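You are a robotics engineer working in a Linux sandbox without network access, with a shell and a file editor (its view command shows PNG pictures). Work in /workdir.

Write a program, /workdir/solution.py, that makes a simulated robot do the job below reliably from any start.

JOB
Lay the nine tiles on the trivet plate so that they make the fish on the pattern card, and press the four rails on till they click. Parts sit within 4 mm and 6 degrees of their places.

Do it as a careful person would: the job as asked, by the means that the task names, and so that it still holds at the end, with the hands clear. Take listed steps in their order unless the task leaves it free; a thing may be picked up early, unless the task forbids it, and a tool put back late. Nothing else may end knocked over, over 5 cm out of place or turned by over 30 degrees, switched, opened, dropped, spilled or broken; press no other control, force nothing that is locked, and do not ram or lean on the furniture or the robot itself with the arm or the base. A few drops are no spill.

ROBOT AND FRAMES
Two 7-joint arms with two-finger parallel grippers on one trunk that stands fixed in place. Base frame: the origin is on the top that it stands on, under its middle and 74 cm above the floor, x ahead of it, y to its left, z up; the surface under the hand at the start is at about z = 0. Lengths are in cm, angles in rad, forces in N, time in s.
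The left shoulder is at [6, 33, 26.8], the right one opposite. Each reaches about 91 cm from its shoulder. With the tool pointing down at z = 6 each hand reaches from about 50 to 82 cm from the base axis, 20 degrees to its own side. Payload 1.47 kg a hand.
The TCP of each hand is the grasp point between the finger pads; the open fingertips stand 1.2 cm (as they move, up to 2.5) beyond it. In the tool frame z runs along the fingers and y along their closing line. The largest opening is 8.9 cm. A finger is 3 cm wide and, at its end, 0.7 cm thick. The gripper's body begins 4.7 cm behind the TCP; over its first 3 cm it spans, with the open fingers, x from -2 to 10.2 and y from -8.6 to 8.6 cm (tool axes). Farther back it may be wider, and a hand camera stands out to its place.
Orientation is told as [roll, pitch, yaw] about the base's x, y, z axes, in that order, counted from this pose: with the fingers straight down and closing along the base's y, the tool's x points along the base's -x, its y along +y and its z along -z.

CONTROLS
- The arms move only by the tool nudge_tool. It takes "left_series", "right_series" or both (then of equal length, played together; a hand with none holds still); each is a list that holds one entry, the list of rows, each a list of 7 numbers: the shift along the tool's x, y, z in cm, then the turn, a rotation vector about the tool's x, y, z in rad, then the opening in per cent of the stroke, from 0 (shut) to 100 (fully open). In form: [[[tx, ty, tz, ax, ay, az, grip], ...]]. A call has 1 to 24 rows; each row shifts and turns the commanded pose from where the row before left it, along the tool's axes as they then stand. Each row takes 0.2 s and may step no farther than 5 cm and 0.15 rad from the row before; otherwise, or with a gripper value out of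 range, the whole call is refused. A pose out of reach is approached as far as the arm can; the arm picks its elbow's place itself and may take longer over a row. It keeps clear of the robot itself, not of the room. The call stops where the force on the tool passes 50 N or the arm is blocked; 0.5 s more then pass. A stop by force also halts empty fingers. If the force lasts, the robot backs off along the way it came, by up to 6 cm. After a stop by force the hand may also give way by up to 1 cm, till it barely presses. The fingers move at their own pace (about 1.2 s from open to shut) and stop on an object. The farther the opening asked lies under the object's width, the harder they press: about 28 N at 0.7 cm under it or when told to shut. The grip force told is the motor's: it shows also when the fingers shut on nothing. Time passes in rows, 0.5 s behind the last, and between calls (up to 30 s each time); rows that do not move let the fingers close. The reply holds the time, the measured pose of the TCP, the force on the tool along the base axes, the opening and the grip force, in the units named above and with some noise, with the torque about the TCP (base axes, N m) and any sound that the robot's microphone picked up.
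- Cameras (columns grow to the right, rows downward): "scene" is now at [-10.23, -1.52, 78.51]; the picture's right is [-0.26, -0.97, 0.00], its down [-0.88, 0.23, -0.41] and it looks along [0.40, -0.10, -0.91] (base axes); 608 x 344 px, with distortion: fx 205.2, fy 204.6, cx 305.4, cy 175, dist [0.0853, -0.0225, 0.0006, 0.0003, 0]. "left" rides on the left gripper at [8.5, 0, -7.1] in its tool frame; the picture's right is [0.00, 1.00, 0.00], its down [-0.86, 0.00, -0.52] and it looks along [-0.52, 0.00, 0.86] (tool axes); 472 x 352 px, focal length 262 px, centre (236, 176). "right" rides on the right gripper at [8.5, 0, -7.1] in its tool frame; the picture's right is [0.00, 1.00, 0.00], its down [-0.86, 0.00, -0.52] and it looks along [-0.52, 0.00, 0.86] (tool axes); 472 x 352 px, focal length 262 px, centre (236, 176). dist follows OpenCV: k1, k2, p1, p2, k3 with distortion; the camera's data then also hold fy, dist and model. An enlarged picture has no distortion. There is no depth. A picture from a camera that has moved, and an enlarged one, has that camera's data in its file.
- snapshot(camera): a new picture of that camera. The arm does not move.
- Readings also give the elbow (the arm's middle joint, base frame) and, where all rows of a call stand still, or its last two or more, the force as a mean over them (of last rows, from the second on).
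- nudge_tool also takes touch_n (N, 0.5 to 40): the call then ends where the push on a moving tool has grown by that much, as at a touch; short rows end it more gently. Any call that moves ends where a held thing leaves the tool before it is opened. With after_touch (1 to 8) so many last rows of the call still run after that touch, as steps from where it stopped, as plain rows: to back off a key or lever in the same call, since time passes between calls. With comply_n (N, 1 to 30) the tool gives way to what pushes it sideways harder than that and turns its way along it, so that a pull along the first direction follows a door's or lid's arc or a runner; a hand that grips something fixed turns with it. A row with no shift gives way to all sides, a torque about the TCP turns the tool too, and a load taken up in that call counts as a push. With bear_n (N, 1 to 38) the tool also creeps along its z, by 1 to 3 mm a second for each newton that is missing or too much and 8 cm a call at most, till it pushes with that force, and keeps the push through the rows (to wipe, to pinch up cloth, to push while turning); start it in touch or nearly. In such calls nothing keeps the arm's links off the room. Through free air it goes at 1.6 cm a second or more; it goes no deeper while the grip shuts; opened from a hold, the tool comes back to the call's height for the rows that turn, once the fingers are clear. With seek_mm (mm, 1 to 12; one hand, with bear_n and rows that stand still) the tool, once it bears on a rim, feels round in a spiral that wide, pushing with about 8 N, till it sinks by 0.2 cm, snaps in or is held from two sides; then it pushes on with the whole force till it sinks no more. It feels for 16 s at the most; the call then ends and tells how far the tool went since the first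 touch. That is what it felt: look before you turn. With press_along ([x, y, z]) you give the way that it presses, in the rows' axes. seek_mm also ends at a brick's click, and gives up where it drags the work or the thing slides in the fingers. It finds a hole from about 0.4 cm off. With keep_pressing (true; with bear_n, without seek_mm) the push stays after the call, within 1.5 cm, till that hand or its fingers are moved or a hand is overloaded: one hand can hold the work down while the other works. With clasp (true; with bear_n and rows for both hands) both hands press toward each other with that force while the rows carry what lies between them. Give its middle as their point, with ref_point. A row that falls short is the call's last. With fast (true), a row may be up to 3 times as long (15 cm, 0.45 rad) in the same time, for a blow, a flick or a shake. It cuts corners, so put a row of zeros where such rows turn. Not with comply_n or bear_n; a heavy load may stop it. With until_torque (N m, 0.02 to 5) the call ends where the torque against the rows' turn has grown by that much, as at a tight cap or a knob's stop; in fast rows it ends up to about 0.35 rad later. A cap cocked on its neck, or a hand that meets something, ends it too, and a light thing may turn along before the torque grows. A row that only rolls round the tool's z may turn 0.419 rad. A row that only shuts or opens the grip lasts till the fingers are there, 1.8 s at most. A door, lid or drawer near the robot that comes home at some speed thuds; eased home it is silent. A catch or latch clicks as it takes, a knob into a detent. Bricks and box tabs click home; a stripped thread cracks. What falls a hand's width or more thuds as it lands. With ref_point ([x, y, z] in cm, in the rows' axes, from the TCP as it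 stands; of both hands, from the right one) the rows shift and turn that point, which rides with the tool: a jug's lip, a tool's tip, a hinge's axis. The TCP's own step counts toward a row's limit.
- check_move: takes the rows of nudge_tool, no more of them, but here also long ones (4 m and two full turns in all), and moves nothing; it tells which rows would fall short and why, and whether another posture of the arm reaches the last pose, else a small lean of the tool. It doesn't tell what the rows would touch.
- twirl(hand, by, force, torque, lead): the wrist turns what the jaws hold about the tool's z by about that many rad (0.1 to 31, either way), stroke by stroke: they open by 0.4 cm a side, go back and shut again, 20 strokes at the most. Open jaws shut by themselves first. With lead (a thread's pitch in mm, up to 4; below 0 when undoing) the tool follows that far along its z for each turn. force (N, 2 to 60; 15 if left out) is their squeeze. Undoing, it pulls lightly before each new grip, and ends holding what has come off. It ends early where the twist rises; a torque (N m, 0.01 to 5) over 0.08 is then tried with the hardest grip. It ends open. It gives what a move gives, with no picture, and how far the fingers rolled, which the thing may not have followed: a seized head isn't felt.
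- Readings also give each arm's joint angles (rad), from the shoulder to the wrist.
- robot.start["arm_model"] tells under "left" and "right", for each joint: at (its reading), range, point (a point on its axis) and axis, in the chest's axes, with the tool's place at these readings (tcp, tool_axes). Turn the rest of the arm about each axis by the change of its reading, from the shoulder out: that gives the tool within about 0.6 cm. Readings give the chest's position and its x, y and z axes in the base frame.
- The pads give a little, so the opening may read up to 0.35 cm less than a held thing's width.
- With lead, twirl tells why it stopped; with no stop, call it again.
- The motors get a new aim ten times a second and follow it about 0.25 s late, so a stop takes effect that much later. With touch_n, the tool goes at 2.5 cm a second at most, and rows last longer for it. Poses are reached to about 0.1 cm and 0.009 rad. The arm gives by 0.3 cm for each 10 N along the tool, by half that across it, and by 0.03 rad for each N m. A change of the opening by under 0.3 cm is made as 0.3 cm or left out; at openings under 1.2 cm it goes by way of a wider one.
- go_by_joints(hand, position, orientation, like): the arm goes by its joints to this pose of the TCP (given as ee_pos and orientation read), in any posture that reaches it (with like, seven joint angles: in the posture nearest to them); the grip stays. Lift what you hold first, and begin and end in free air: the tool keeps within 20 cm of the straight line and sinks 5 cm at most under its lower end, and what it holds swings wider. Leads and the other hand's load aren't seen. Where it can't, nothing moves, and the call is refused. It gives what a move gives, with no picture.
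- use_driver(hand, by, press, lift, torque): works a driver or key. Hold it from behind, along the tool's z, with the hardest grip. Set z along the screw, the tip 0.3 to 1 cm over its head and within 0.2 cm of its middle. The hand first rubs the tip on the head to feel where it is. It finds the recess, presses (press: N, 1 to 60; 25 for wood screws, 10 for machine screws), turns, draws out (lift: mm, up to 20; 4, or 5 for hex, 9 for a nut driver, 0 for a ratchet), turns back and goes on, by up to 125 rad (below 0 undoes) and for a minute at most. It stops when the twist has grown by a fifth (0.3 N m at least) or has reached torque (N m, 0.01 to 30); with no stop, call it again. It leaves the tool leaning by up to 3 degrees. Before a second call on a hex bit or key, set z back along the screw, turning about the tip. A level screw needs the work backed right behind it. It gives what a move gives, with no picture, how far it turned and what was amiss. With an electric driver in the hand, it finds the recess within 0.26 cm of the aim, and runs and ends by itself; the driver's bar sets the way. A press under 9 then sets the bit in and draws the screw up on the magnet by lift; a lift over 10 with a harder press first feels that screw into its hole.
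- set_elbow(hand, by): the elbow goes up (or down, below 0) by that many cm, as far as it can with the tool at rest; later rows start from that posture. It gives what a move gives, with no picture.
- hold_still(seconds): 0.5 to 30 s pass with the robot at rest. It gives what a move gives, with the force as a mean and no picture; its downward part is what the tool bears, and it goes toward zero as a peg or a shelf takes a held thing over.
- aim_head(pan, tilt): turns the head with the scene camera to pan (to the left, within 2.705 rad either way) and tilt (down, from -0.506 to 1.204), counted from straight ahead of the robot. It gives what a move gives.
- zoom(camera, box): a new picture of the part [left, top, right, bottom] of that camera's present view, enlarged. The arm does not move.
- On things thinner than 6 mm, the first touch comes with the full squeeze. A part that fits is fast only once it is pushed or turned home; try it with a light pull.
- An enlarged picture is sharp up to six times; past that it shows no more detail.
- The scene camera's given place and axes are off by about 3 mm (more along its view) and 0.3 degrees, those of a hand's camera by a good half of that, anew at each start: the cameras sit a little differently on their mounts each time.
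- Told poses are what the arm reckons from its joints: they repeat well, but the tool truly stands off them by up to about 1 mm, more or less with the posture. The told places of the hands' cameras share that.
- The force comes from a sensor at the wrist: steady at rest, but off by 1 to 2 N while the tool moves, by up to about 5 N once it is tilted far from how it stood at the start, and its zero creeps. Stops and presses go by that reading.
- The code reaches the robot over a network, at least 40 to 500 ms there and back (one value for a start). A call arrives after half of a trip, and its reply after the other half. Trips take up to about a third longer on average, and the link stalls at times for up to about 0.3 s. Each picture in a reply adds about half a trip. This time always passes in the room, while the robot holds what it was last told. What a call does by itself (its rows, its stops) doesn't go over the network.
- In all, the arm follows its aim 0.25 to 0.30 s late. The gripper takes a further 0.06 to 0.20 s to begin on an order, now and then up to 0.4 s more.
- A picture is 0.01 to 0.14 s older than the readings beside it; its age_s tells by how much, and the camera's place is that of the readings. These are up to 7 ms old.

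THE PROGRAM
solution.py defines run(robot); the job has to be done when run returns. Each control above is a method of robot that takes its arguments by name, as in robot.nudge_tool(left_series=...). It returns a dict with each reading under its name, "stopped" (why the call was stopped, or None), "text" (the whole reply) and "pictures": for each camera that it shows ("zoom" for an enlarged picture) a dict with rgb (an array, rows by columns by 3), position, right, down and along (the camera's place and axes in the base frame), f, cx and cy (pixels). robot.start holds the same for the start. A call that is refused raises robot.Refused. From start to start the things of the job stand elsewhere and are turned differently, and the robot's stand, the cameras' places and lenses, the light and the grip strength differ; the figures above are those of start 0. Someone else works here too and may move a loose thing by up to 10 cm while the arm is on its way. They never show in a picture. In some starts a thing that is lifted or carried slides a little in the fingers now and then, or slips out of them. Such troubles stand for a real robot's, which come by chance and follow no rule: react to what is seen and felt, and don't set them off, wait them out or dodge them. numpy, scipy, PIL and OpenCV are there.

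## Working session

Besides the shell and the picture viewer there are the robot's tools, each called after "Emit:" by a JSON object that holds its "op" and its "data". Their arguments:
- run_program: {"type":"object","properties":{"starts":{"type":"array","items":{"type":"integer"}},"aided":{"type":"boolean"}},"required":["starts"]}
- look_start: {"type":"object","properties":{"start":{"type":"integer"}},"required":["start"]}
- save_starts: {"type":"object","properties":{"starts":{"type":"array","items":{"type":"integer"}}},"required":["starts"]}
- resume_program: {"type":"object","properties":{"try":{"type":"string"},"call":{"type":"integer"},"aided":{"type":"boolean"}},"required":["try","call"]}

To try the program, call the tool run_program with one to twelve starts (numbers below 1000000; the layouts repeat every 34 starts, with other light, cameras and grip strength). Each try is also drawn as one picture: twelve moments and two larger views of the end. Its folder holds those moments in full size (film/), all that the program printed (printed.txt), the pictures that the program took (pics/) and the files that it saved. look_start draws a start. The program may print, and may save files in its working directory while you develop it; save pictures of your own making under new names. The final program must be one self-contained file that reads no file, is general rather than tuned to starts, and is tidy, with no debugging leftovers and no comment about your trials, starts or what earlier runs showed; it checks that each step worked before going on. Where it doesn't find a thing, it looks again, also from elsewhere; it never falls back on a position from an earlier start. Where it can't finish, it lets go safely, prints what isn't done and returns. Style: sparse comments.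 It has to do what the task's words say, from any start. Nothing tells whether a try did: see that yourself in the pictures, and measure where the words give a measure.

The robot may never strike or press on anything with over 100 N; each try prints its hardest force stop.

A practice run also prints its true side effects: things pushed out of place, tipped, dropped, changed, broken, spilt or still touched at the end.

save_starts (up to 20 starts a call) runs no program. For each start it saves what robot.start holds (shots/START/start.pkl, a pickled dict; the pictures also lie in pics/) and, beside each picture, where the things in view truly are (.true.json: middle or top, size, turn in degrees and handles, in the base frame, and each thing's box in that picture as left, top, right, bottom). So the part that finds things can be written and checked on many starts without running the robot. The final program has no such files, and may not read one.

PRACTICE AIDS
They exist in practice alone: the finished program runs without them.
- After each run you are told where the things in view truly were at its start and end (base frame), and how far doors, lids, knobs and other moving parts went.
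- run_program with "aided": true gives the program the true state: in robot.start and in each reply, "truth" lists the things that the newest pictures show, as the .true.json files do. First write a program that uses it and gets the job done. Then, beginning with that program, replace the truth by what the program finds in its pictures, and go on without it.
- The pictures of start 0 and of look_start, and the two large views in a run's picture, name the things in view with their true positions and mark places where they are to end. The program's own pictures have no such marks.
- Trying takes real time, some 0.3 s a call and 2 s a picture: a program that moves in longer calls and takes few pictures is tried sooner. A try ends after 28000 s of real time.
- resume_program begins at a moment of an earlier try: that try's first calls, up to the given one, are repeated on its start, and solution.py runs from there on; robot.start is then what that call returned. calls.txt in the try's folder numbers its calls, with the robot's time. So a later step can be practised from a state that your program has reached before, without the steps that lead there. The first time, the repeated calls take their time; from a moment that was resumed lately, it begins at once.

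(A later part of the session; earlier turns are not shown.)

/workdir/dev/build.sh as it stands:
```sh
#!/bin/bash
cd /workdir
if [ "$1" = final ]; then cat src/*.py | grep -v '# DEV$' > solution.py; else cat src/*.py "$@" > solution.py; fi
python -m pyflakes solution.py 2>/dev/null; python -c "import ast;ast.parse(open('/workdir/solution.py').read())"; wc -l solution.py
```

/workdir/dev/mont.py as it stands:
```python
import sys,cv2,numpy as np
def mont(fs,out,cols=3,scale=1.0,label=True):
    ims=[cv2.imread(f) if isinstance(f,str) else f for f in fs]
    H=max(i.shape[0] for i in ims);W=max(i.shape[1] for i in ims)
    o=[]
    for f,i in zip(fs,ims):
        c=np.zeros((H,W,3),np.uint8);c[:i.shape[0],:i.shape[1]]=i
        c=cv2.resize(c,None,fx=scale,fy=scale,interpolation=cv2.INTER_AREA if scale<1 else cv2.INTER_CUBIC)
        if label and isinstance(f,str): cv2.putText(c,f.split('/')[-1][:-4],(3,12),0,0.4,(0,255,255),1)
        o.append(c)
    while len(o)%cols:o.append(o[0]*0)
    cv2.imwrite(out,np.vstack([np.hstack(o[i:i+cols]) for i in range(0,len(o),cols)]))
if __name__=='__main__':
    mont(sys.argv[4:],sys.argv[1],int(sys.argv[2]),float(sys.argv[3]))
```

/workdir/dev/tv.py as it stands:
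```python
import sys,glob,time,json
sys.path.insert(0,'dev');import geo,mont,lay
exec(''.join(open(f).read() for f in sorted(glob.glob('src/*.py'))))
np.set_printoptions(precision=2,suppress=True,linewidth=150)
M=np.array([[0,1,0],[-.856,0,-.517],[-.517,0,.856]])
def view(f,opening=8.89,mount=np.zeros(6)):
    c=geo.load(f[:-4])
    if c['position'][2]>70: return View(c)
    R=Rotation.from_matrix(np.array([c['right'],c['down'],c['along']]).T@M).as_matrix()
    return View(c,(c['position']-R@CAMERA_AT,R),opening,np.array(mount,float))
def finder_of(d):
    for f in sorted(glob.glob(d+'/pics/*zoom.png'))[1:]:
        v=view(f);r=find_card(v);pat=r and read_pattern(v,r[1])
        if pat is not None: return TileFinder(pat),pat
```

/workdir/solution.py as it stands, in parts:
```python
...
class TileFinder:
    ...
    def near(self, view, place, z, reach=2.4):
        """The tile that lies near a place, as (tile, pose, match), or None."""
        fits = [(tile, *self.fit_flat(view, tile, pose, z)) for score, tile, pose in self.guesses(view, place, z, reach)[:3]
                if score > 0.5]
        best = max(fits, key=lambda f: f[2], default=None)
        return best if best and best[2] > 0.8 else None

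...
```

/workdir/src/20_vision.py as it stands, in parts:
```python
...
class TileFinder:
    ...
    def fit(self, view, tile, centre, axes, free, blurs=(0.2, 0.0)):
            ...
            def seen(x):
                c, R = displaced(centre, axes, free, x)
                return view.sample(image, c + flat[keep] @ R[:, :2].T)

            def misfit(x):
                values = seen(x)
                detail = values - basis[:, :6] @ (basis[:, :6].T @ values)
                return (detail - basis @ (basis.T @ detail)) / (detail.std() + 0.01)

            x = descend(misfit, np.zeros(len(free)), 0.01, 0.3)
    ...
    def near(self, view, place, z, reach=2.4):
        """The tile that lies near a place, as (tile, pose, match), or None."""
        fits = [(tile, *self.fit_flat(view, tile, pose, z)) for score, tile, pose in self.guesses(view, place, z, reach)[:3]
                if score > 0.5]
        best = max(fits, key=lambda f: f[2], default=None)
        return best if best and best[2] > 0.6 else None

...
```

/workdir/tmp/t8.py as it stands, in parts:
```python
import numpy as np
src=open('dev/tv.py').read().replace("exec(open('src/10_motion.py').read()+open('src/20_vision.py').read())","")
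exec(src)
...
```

View /workdir/tmp/m.png

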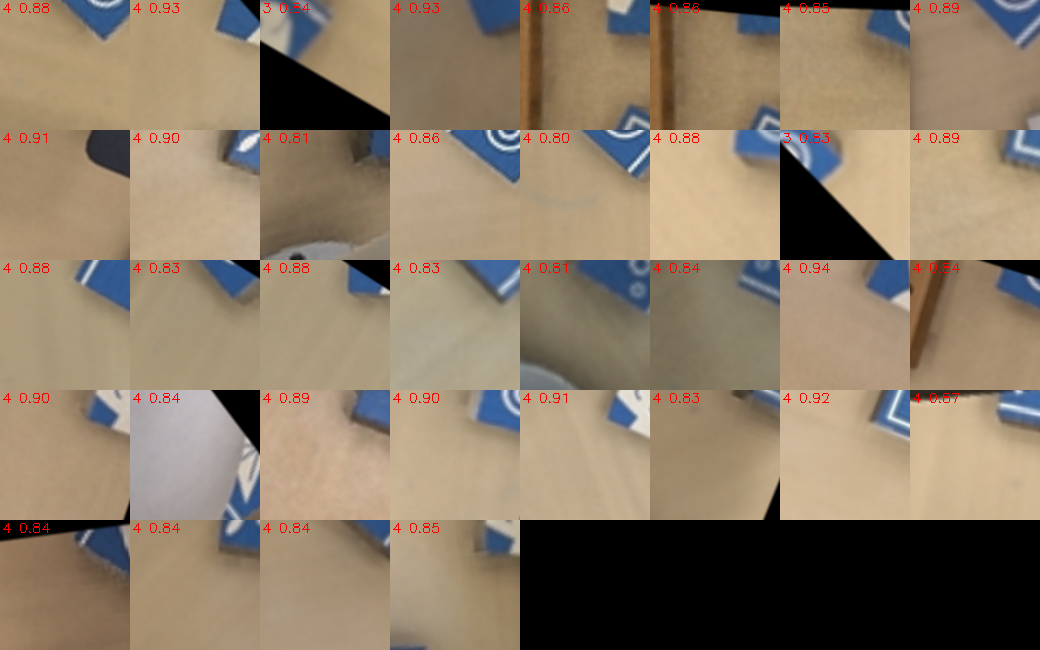

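```bash
cd /workdir; python - <<'E'
s=open('src/20_vision.py').read()
s=s.replace('''            values = seen(x)
            alike = values.std() > 2 and np.corrcoef(values, face[keep])[0, 1] > 0.3
            match = np.sqrt(max(1 - misfit(x).var(), 0)) if alike else 0.0
''','''            a, b = unshaded(np.log(seen(x) + 20)), unshaded(np.log(face[keep] + 0.45))
            match = a @ b / (np.sqrt((a @ a) * (b @ b)) + 1e-6) if a.std() > 0.02 else 0.0
''')
s=s.replace('''                values = seen(x)
                detail = values - basis[:, :6] @ (basis[:, :6].T @ values)
''','''                detail = unshaded(seen(x))
''')
s=s.replace('''            def misfit(x):
                detail''','''            def unshaded(values):
                return values - basis[:, :6] @ (basis[:, :6].T @ values)

            def misfit(x):
                detail''')
s=s.replace("best[2] > 0.6 else None","best[2] > 0.8 else None")
open('src/20_vision.py','w').write(s)
E
python tmp/t5.py
```

```text
0 9 10 [0.96 0.98 0.98 0.99 0.99] bad [] [] 2.3s
12 8 11 [0.95 0.96 0.98 0.98 0.98] bad [0.82] [] 3.5s
15 9 14 [0.97 0.98 0.99 0.99 0.99] bad [] [] 3.9s
19 9 12 [0.98 0.99 0.99 0.99 0.99] bad [] [] 3.5s
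21 8 10 [0.94 0.97 0.97 0.98 0.98] bad [0.8] [] 3.6s
25 8 11 [0.95 0.96 0.96 0.98 0.98] bad [] [] 3.4s
26 9 11 [0.98 0.98 0.98 0.98 0.98] bad [] [] 3.5s
28 9 11 [0.99 0.99 0.99 0.99 0.99] bad [] [] 3.7s
5 8 11 [0.96 0.98 0.98 0.98 0.99] bad [] [] 4.8s
7 7 7 [0.97 0.99 0.99 0.99 0.99] bad [] [] 3.7s
9 7 9 [0.94 0.95 0.97 0.97 0.98] bad [] [] 2.9s
1 9 13 [0.96 0.97 0.97 0.98 0.99] bad [] [] 2.2s
3 9 14 [0.97 0.98 0.98 0.98 0.98] bad [] [] 4.2s
[(4, array([ 16.48, -11.26,  -1.15]), np.float64(0.9679373184483112))]
```

```bash
cd /workdir; dev/build.sh
```

```text
1369 solution.py
```

Emit:
{"op": "run_program", "data": {"starts": [13]}}

```text
start 13: the program crashed; ended at 72 s after 47 calls; force stops 0; side effects: none; picture: runs/010_start13/film.png
truly, at the start (base frame, cm): trivet plate middle [39.8, -15.9, 1.0], turned -93.0 degrees; sgraffito tile middle [13.9, -19.7, 0.6], turned -136.0 degrees; sgraffito tile middle [36.8, 29.8, 0.6], turned 133.0 degrees; sgraffito tile middle [16.8, 16.0, 0.6], turned 105.0 degrees; sgraffito tile middle [34.1, -41.8, 0.6], turned 104.0 degrees; sgraffito tile middle [16.6, -11.3, 0.6], turned -66.0 degrees; sgraffito tile middle [27.0, -34.4, 0.6], turned -93.0 degrees; sgraffito tile middle [54.2, -45.3, 0.6], turned -7.0 degrees; sgraffito tile middle [33.1, 17.4, 0.6], turned 162.0 degrees; sgraffito tile middle [18.3, 6.0, 0.6], turned -149.0 degrees; long rail middle [40.5, 7.3, 0.6], turned -90.0 degrees; short rail middle [47.2, 17.5, 0.6], turned 161.0 degrees; long rail middle [42.4, -39.6, 0.6], turned -88.0 degrees; short rail middle [48.3, -37.6, 0.6], turned 3.0 degrees; pattern card middle [65.9, -14.9, 13.3], turned -91.0 degrees
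truly, at the end (base frame, cm): trivet plate middle [39.8, -15.9, 1.0], turned -93.0 degrees; sgraffito tile middle [13.9, -19.7, 0.6], turned -136.0 degrees; sgraffito tile middle [37.5, 12.6, 1.3], turned 164.0 degrees; sgraffito tile middle [16.8, 16.0, 0.6], turned 105.0 degrees; sgraffito tile middle [34.1, -41.8, 0.6], turned 104.0 degrees; sgraffito tile middle [37.9, -15.8, 1.5], turned -93.0 degrees; sgraffito tile middle [27.0, -34.4, 0.6], turned -93.0 degrees; sgraffito tile middle [54.2, -45.3, 0.6], turned -7.0 degrees; sgraffito tile middle [33.1, 17.4, 0.6], turned 162.0 degrees; sgraffito tile middle [18.3, 6.0, 0.6], turned -149.0 degrees; long rail middle [40.5, 7.3, 0.6], turned -90.0 degrees; short rail middle [47.2, 17.5, 0.6], turned 161.0 degrees; long rail middle [42.4, -39.6, 0.6], turned -88.0 degrees; short rail middle [48.3, -37.6, 0.6], turned 3.0 degrees; pattern card middle [65.9, -14.9, 13.3], turned -91.0 degrees
DEV head survey 13 True
DEV survey 13 [ 38.00082215 -15.82033658  -1.62295879] 16.6
DEV plan 4 None left 0.3 4.9 0
DEV mount left 4 [-0.2111  0.1408  0.3543 -0.002  -0.0053 -0.0007] [ 37.872 -15.727  -1.618]
DEV gripped 4.99 27.1 [ 0.05 -0.04 -0.02]
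DEV held 0.89 [ 0.05  0.1  -0.07] [-0.16  0.33 -0.29]
DEV plate [-0.014 -0.067  0.   ] [69. 28.]
DEV touch True 0.06 -0.51 [0.1, -0.3, -0.2]
DEV slid [-0.06 -0.01 -0.11] [-0.2, 0.4, -0.5]
DEV plate [-0.027  0.066  0.001] [90. 30.]
DEV   tile 4 0.97 [ 0.2 -0.8 -0.7]
DEV plan 1 None left 0.9 6.7 0
DEV gripped 4.99 27.3 [ 0.09 -0.03  0.05]
Traceback (most recent call last):
  File "solution.py", line 1369, in run
    Job(robot).run()
    ~~~~~~~~~~~~~~^^
  File "solution.py", line 1362, in run
    self.lay_tile(index)
    ~~~~~~~~~~~~~^^^^^^^
  File "solution.py", line 1312, in lay_tile
    plan = self.fetch(part, [compose(bench.plate, cell)])
  File "solution.py", line 1250, in fetch
    self.carry(part, plan)
    ~~~~~~~~~~^^^^^^^^^^^^
  File "solution.py", line 1281, in carry
    self.check_hold(part, plan.hand)
    ~~~~~~~~~~~~~~~^^^^^^^^^^^^^^^^^
  File "solution.py", line 1256, in check_hold
    raise Setback("a part is not in the fingers")
<run_path>.Setback: a part is not in the fingers
```

```bash
cd /workdir; tail -14 runs/010_start13/calls.txt; python dev/mont.py tmp/m.png 2 1.3 $(ls runs/010_start13/pics/*left.png | tail -4)
```

```text
34 51.1 s nudge_tool
35 54.2 s nudge_tool
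36 55.0 s nudge_tool
37 55.7 s nudge_tool
38 56.7 s nudge_tool
39 57.7 s nudge_tool
40 57.7 s snapshot
41 58.9 s nudge_tool
42 63.3 s go_by_joints
43 63.3 s snapshot
44 64.4 s nudge_tool
45 67.1 s nudge_tool
46 68.8 s nudge_tool
47 71.8 s nudge_tool
```

View /workdir/tmp/m.png

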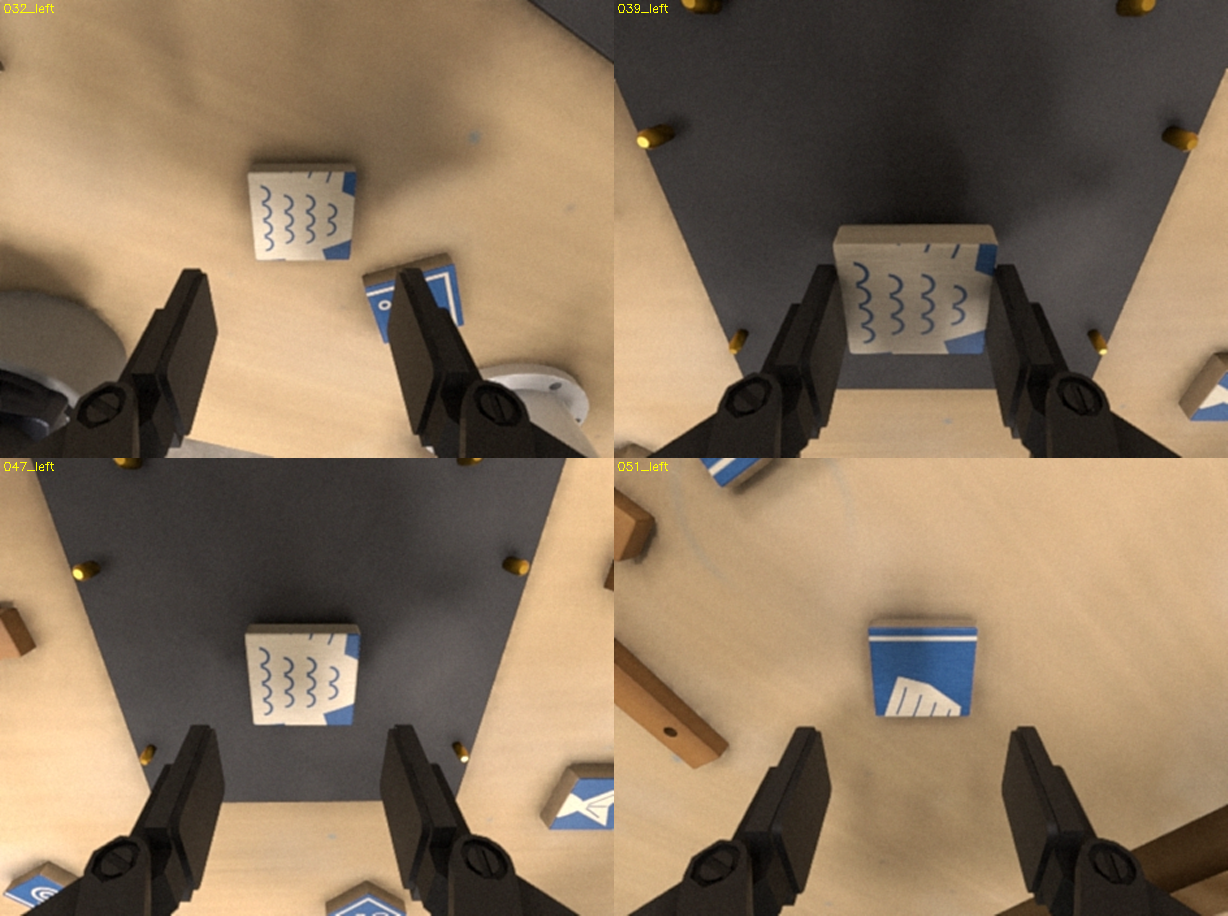

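View /workdir/runs/010_start13/film.png

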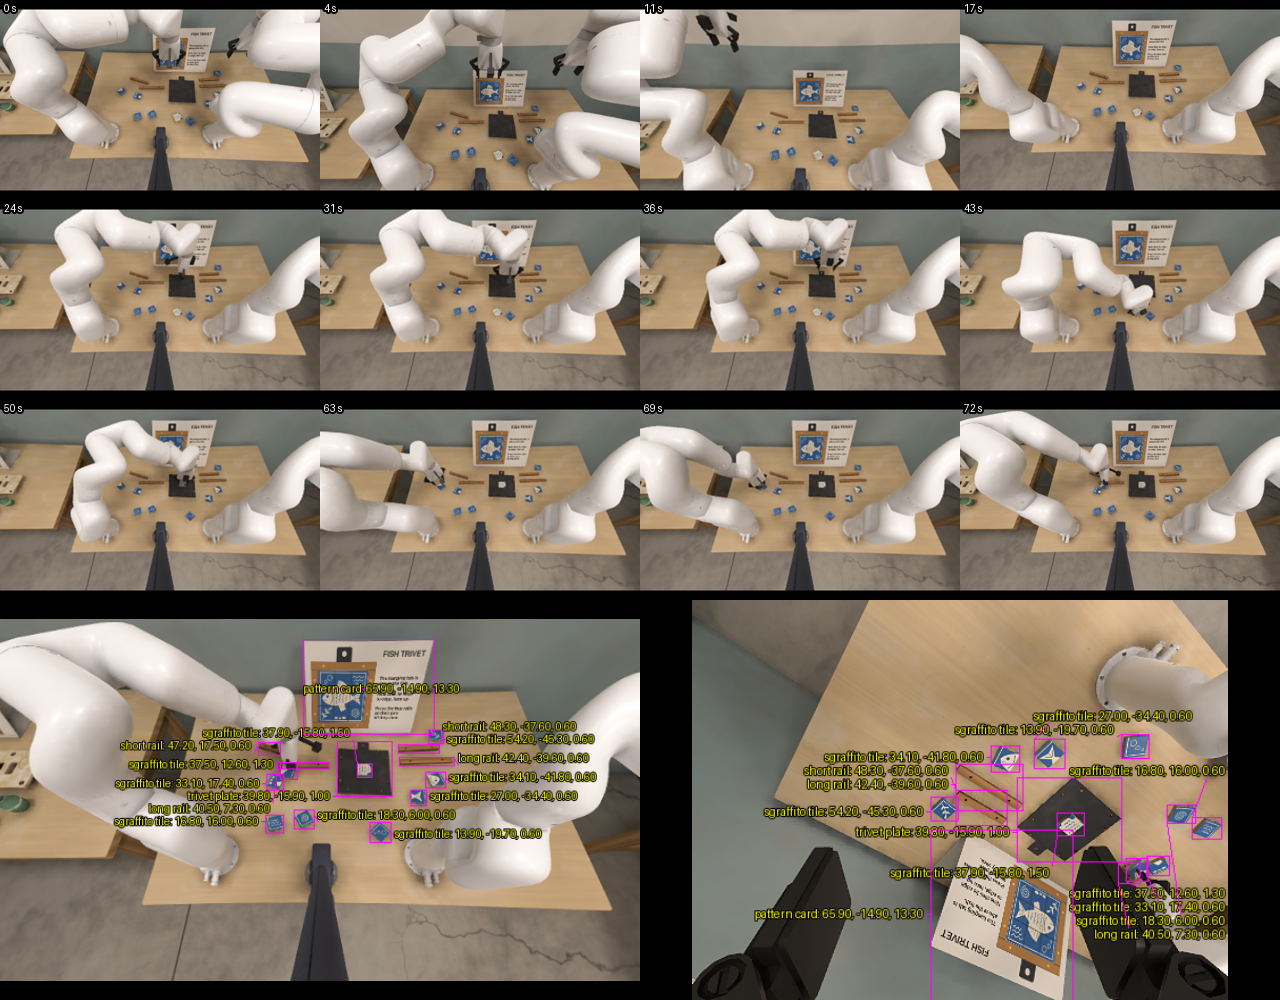

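```bash
cd /workdir; cat > dev/e5.py <<'E'


def run(robot):
    robot.start.setdefault("arm_model", None)
    print(robot.start.keys())
    h="left"
    def n(rows,**k):
        r=robot.nudge_tool(left_series=[rows],**k)
        print(r["t"],r["stopped"],r["left_ee_pos"],r["left_opening"],r["left_gripper_force"],r["left_contact_force"],[l for l in r["text"].split("\n") if "sound" in l.lower() or "heard" in l.lower()])
        return r
    g=100*4.2/8.89
    n([[0,0,-3,0,0,0,g]])
    robot.snapshot(camera="left")
    for i in range(4):
        r=n([[0,2.0,0,0,0,0,g]]*3 if i<2 else [[0,-2.0,0,0,0,0,g]]*3)
        robot.snapshot(camera="left")
    print(r["text"])
E
cat src/*.py dev/e5.py > solution.py
```

```text
(no output)
```

Emit:
{"op": "resume_program", "data": {"try": "runs/010_start13", "call": 46}}

```text
start 13: the program ran to its end; ended at 75 s after 10 calls; force stops 0; side effects: none; picture: runs/011_start13/film.png
truly, at the start (base frame, cm): trivet plate middle [39.8, -15.9, 1.0], turned -93.0 degrees; sgraffito tile middle [13.9, -19.7, 0.6], turned -136.0 degrees; sgraffito tile middle [36.8, 29.8, 0.6], turned 133.0 degrees; sgraffito tile middle [16.8, 16.0, 0.6], turned 105.0 degrees; sgraffito tile middle [34.1, -41.8, 0.6], turned 104.0 degrees; sgraffito tile middle [16.6, -11.3, 0.6], turned -66.0 degrees; sgraffito tile middle [27.0, -34.4, 0.6], turned -93.0 degrees; sgraffito tile middle [54.2, -45.3, 0.6], turned -7.0 degrees; sgraffito tile middle [33.1, 17.4, 0.6], turned 162.0 degrees; sgraffito tile middle [18.3, 6.0, 0.6], turned -149.0 degrees; long rail middle [40.5, 7.3, 0.6], turned -90.0 degrees; short rail middle [47.2, 17.5, 0.6], turned 161.0 degrees; long rail middle [42.4, -39.6, 0.6], turned -88.0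 degrees; short rail middle [48.3, -37.6, 0.6], turned 3.0 degrees; pattern card middle [65.9, -14.9, 13.3], turned -91.0 degrees
truly, at the end (base frame, cm): trivet plate middle [39.8, -15.9, 1.0], turned -93.0 degrees; sgraffito tile middle [13.9, -19.7, 0.6], turned -136.0 degrees; sgraffito tile middle [35.2, 31.6, 0.6], turned 131.0 degrees; sgraffito tile middle [16.8, 16.0, 0.6], turned 105.0 degrees; sgraffito tile middle [34.1, -41.8, 0.6], turned 104.0 degrees; sgraffito tile middle [37.9, -15.8, 1.5], turned -93.0 degrees; sgraffito tile middle [27.0, -34.4, 0.6], turned -93.0 degrees; sgraffito tile middle [54.2, -45.3, 0.6], turned -7.0 degrees; sgraffito tile middle [33.1, 17.4, 0.6], turned 162.0 degrees; sgraffito tile middle [18.3, 6.0, 0.6], turned -149.0 degrees; long rail middle [40.5, 7.3, 0.6], turned -90.0 degrees; short rail middle [47.2, 17.5, 0.6], turned 161.0 degrees; long rail middle [42.4, -39.6, 0.6], turned -88.0 degrees; short rail middle [48.3, -37.6, 0.6], turned 3.0 degrees
dict_keys(['stopped', 'text', 't', 'left_ee_pos', 'left_orientation', 'left_contact_force', 'left_mean force', 'left_torque', 'left_opening', 'left_gripper_force', 'left_joint angles', 'left_elbow', 'right_ee_pos', 'right_orientation', 'right_contact_force', 'right_mean force', 'right_torque', 'right_opening', 'right_gripper_force', 'right_joint angles', 'right_elbow', "left joints allow a turn about the tool's z of", 'chest position', 'chest axes', 'head pan, tilt', 'pictures', 'arm_model'])
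69.6 None [36.93, 29.83, 5.99] 4.99 26.7 [0.0, -0.1, -0.7] []
70.8 None [32.79, 34.18, 5.97] 4.99 27.1 [0.2, 0.0, -0.5] []
72.0 None [28.73, 38.59, 6.01] 4.99 27.8 [-0.2, 0.5, -0.8] []
73.3 None [32.85, 34.15, 6.0] 4.99 27.3 [0.0, 0.3, -0.3] []
74.5 stopped in row 3 (left hand): the held thing left the tool; the commanded pose is now the measured one [36.89, 29.77, 6.0] 4.2 0.1 [0.1, -0.1, 0.0] []
t: 74.5
left_ee_pos: [36.89, 29.77, 6.0]
left_orientation: [0.005, 0.002, 0.752]
left_contact_force: [0.1, -0.1, 0.0]
left_torque: [0.01, 0.03, 0.0]
left_opening: 4.2
left_gripper_force: 0.1
left_joint angles: [0.138, -0.183, -0.035, 2.803, -0.017, 0.527, -2.272]
left_elbow: [5.79, 33.19, 56.6]
right_ee_pos: [24.83, -62.3, 58.74]
right_orientation: [0.0, 0.0, 0.64]
right_contact_force: [-0.3, 0.1, 0.1]
right_torque: [-0.03, -0.04, 0.0]
right_opening: 8.88
right_gripper_force: 0.0
right_joint angles: [1.299, 0.003, -2.304, 0.906, 0.005, 2.239, 1.497]
right_elbow: [8.8, -37.29, 56.1]
left joints allow a turn about the tool's z of: [0.873, -6.109]
chest position: [0.01, -0.01, 26.8]
chest axes: [[1.0, 0.0, 0.0], [0.0, 1.0, 0.0], [0.0, 0.0, 1.0]]
head pan, tilt: [0.0, 1.15]
stopped in row 3 (left hand): the held thing left the tool; the commanded pose is now the measured one
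```

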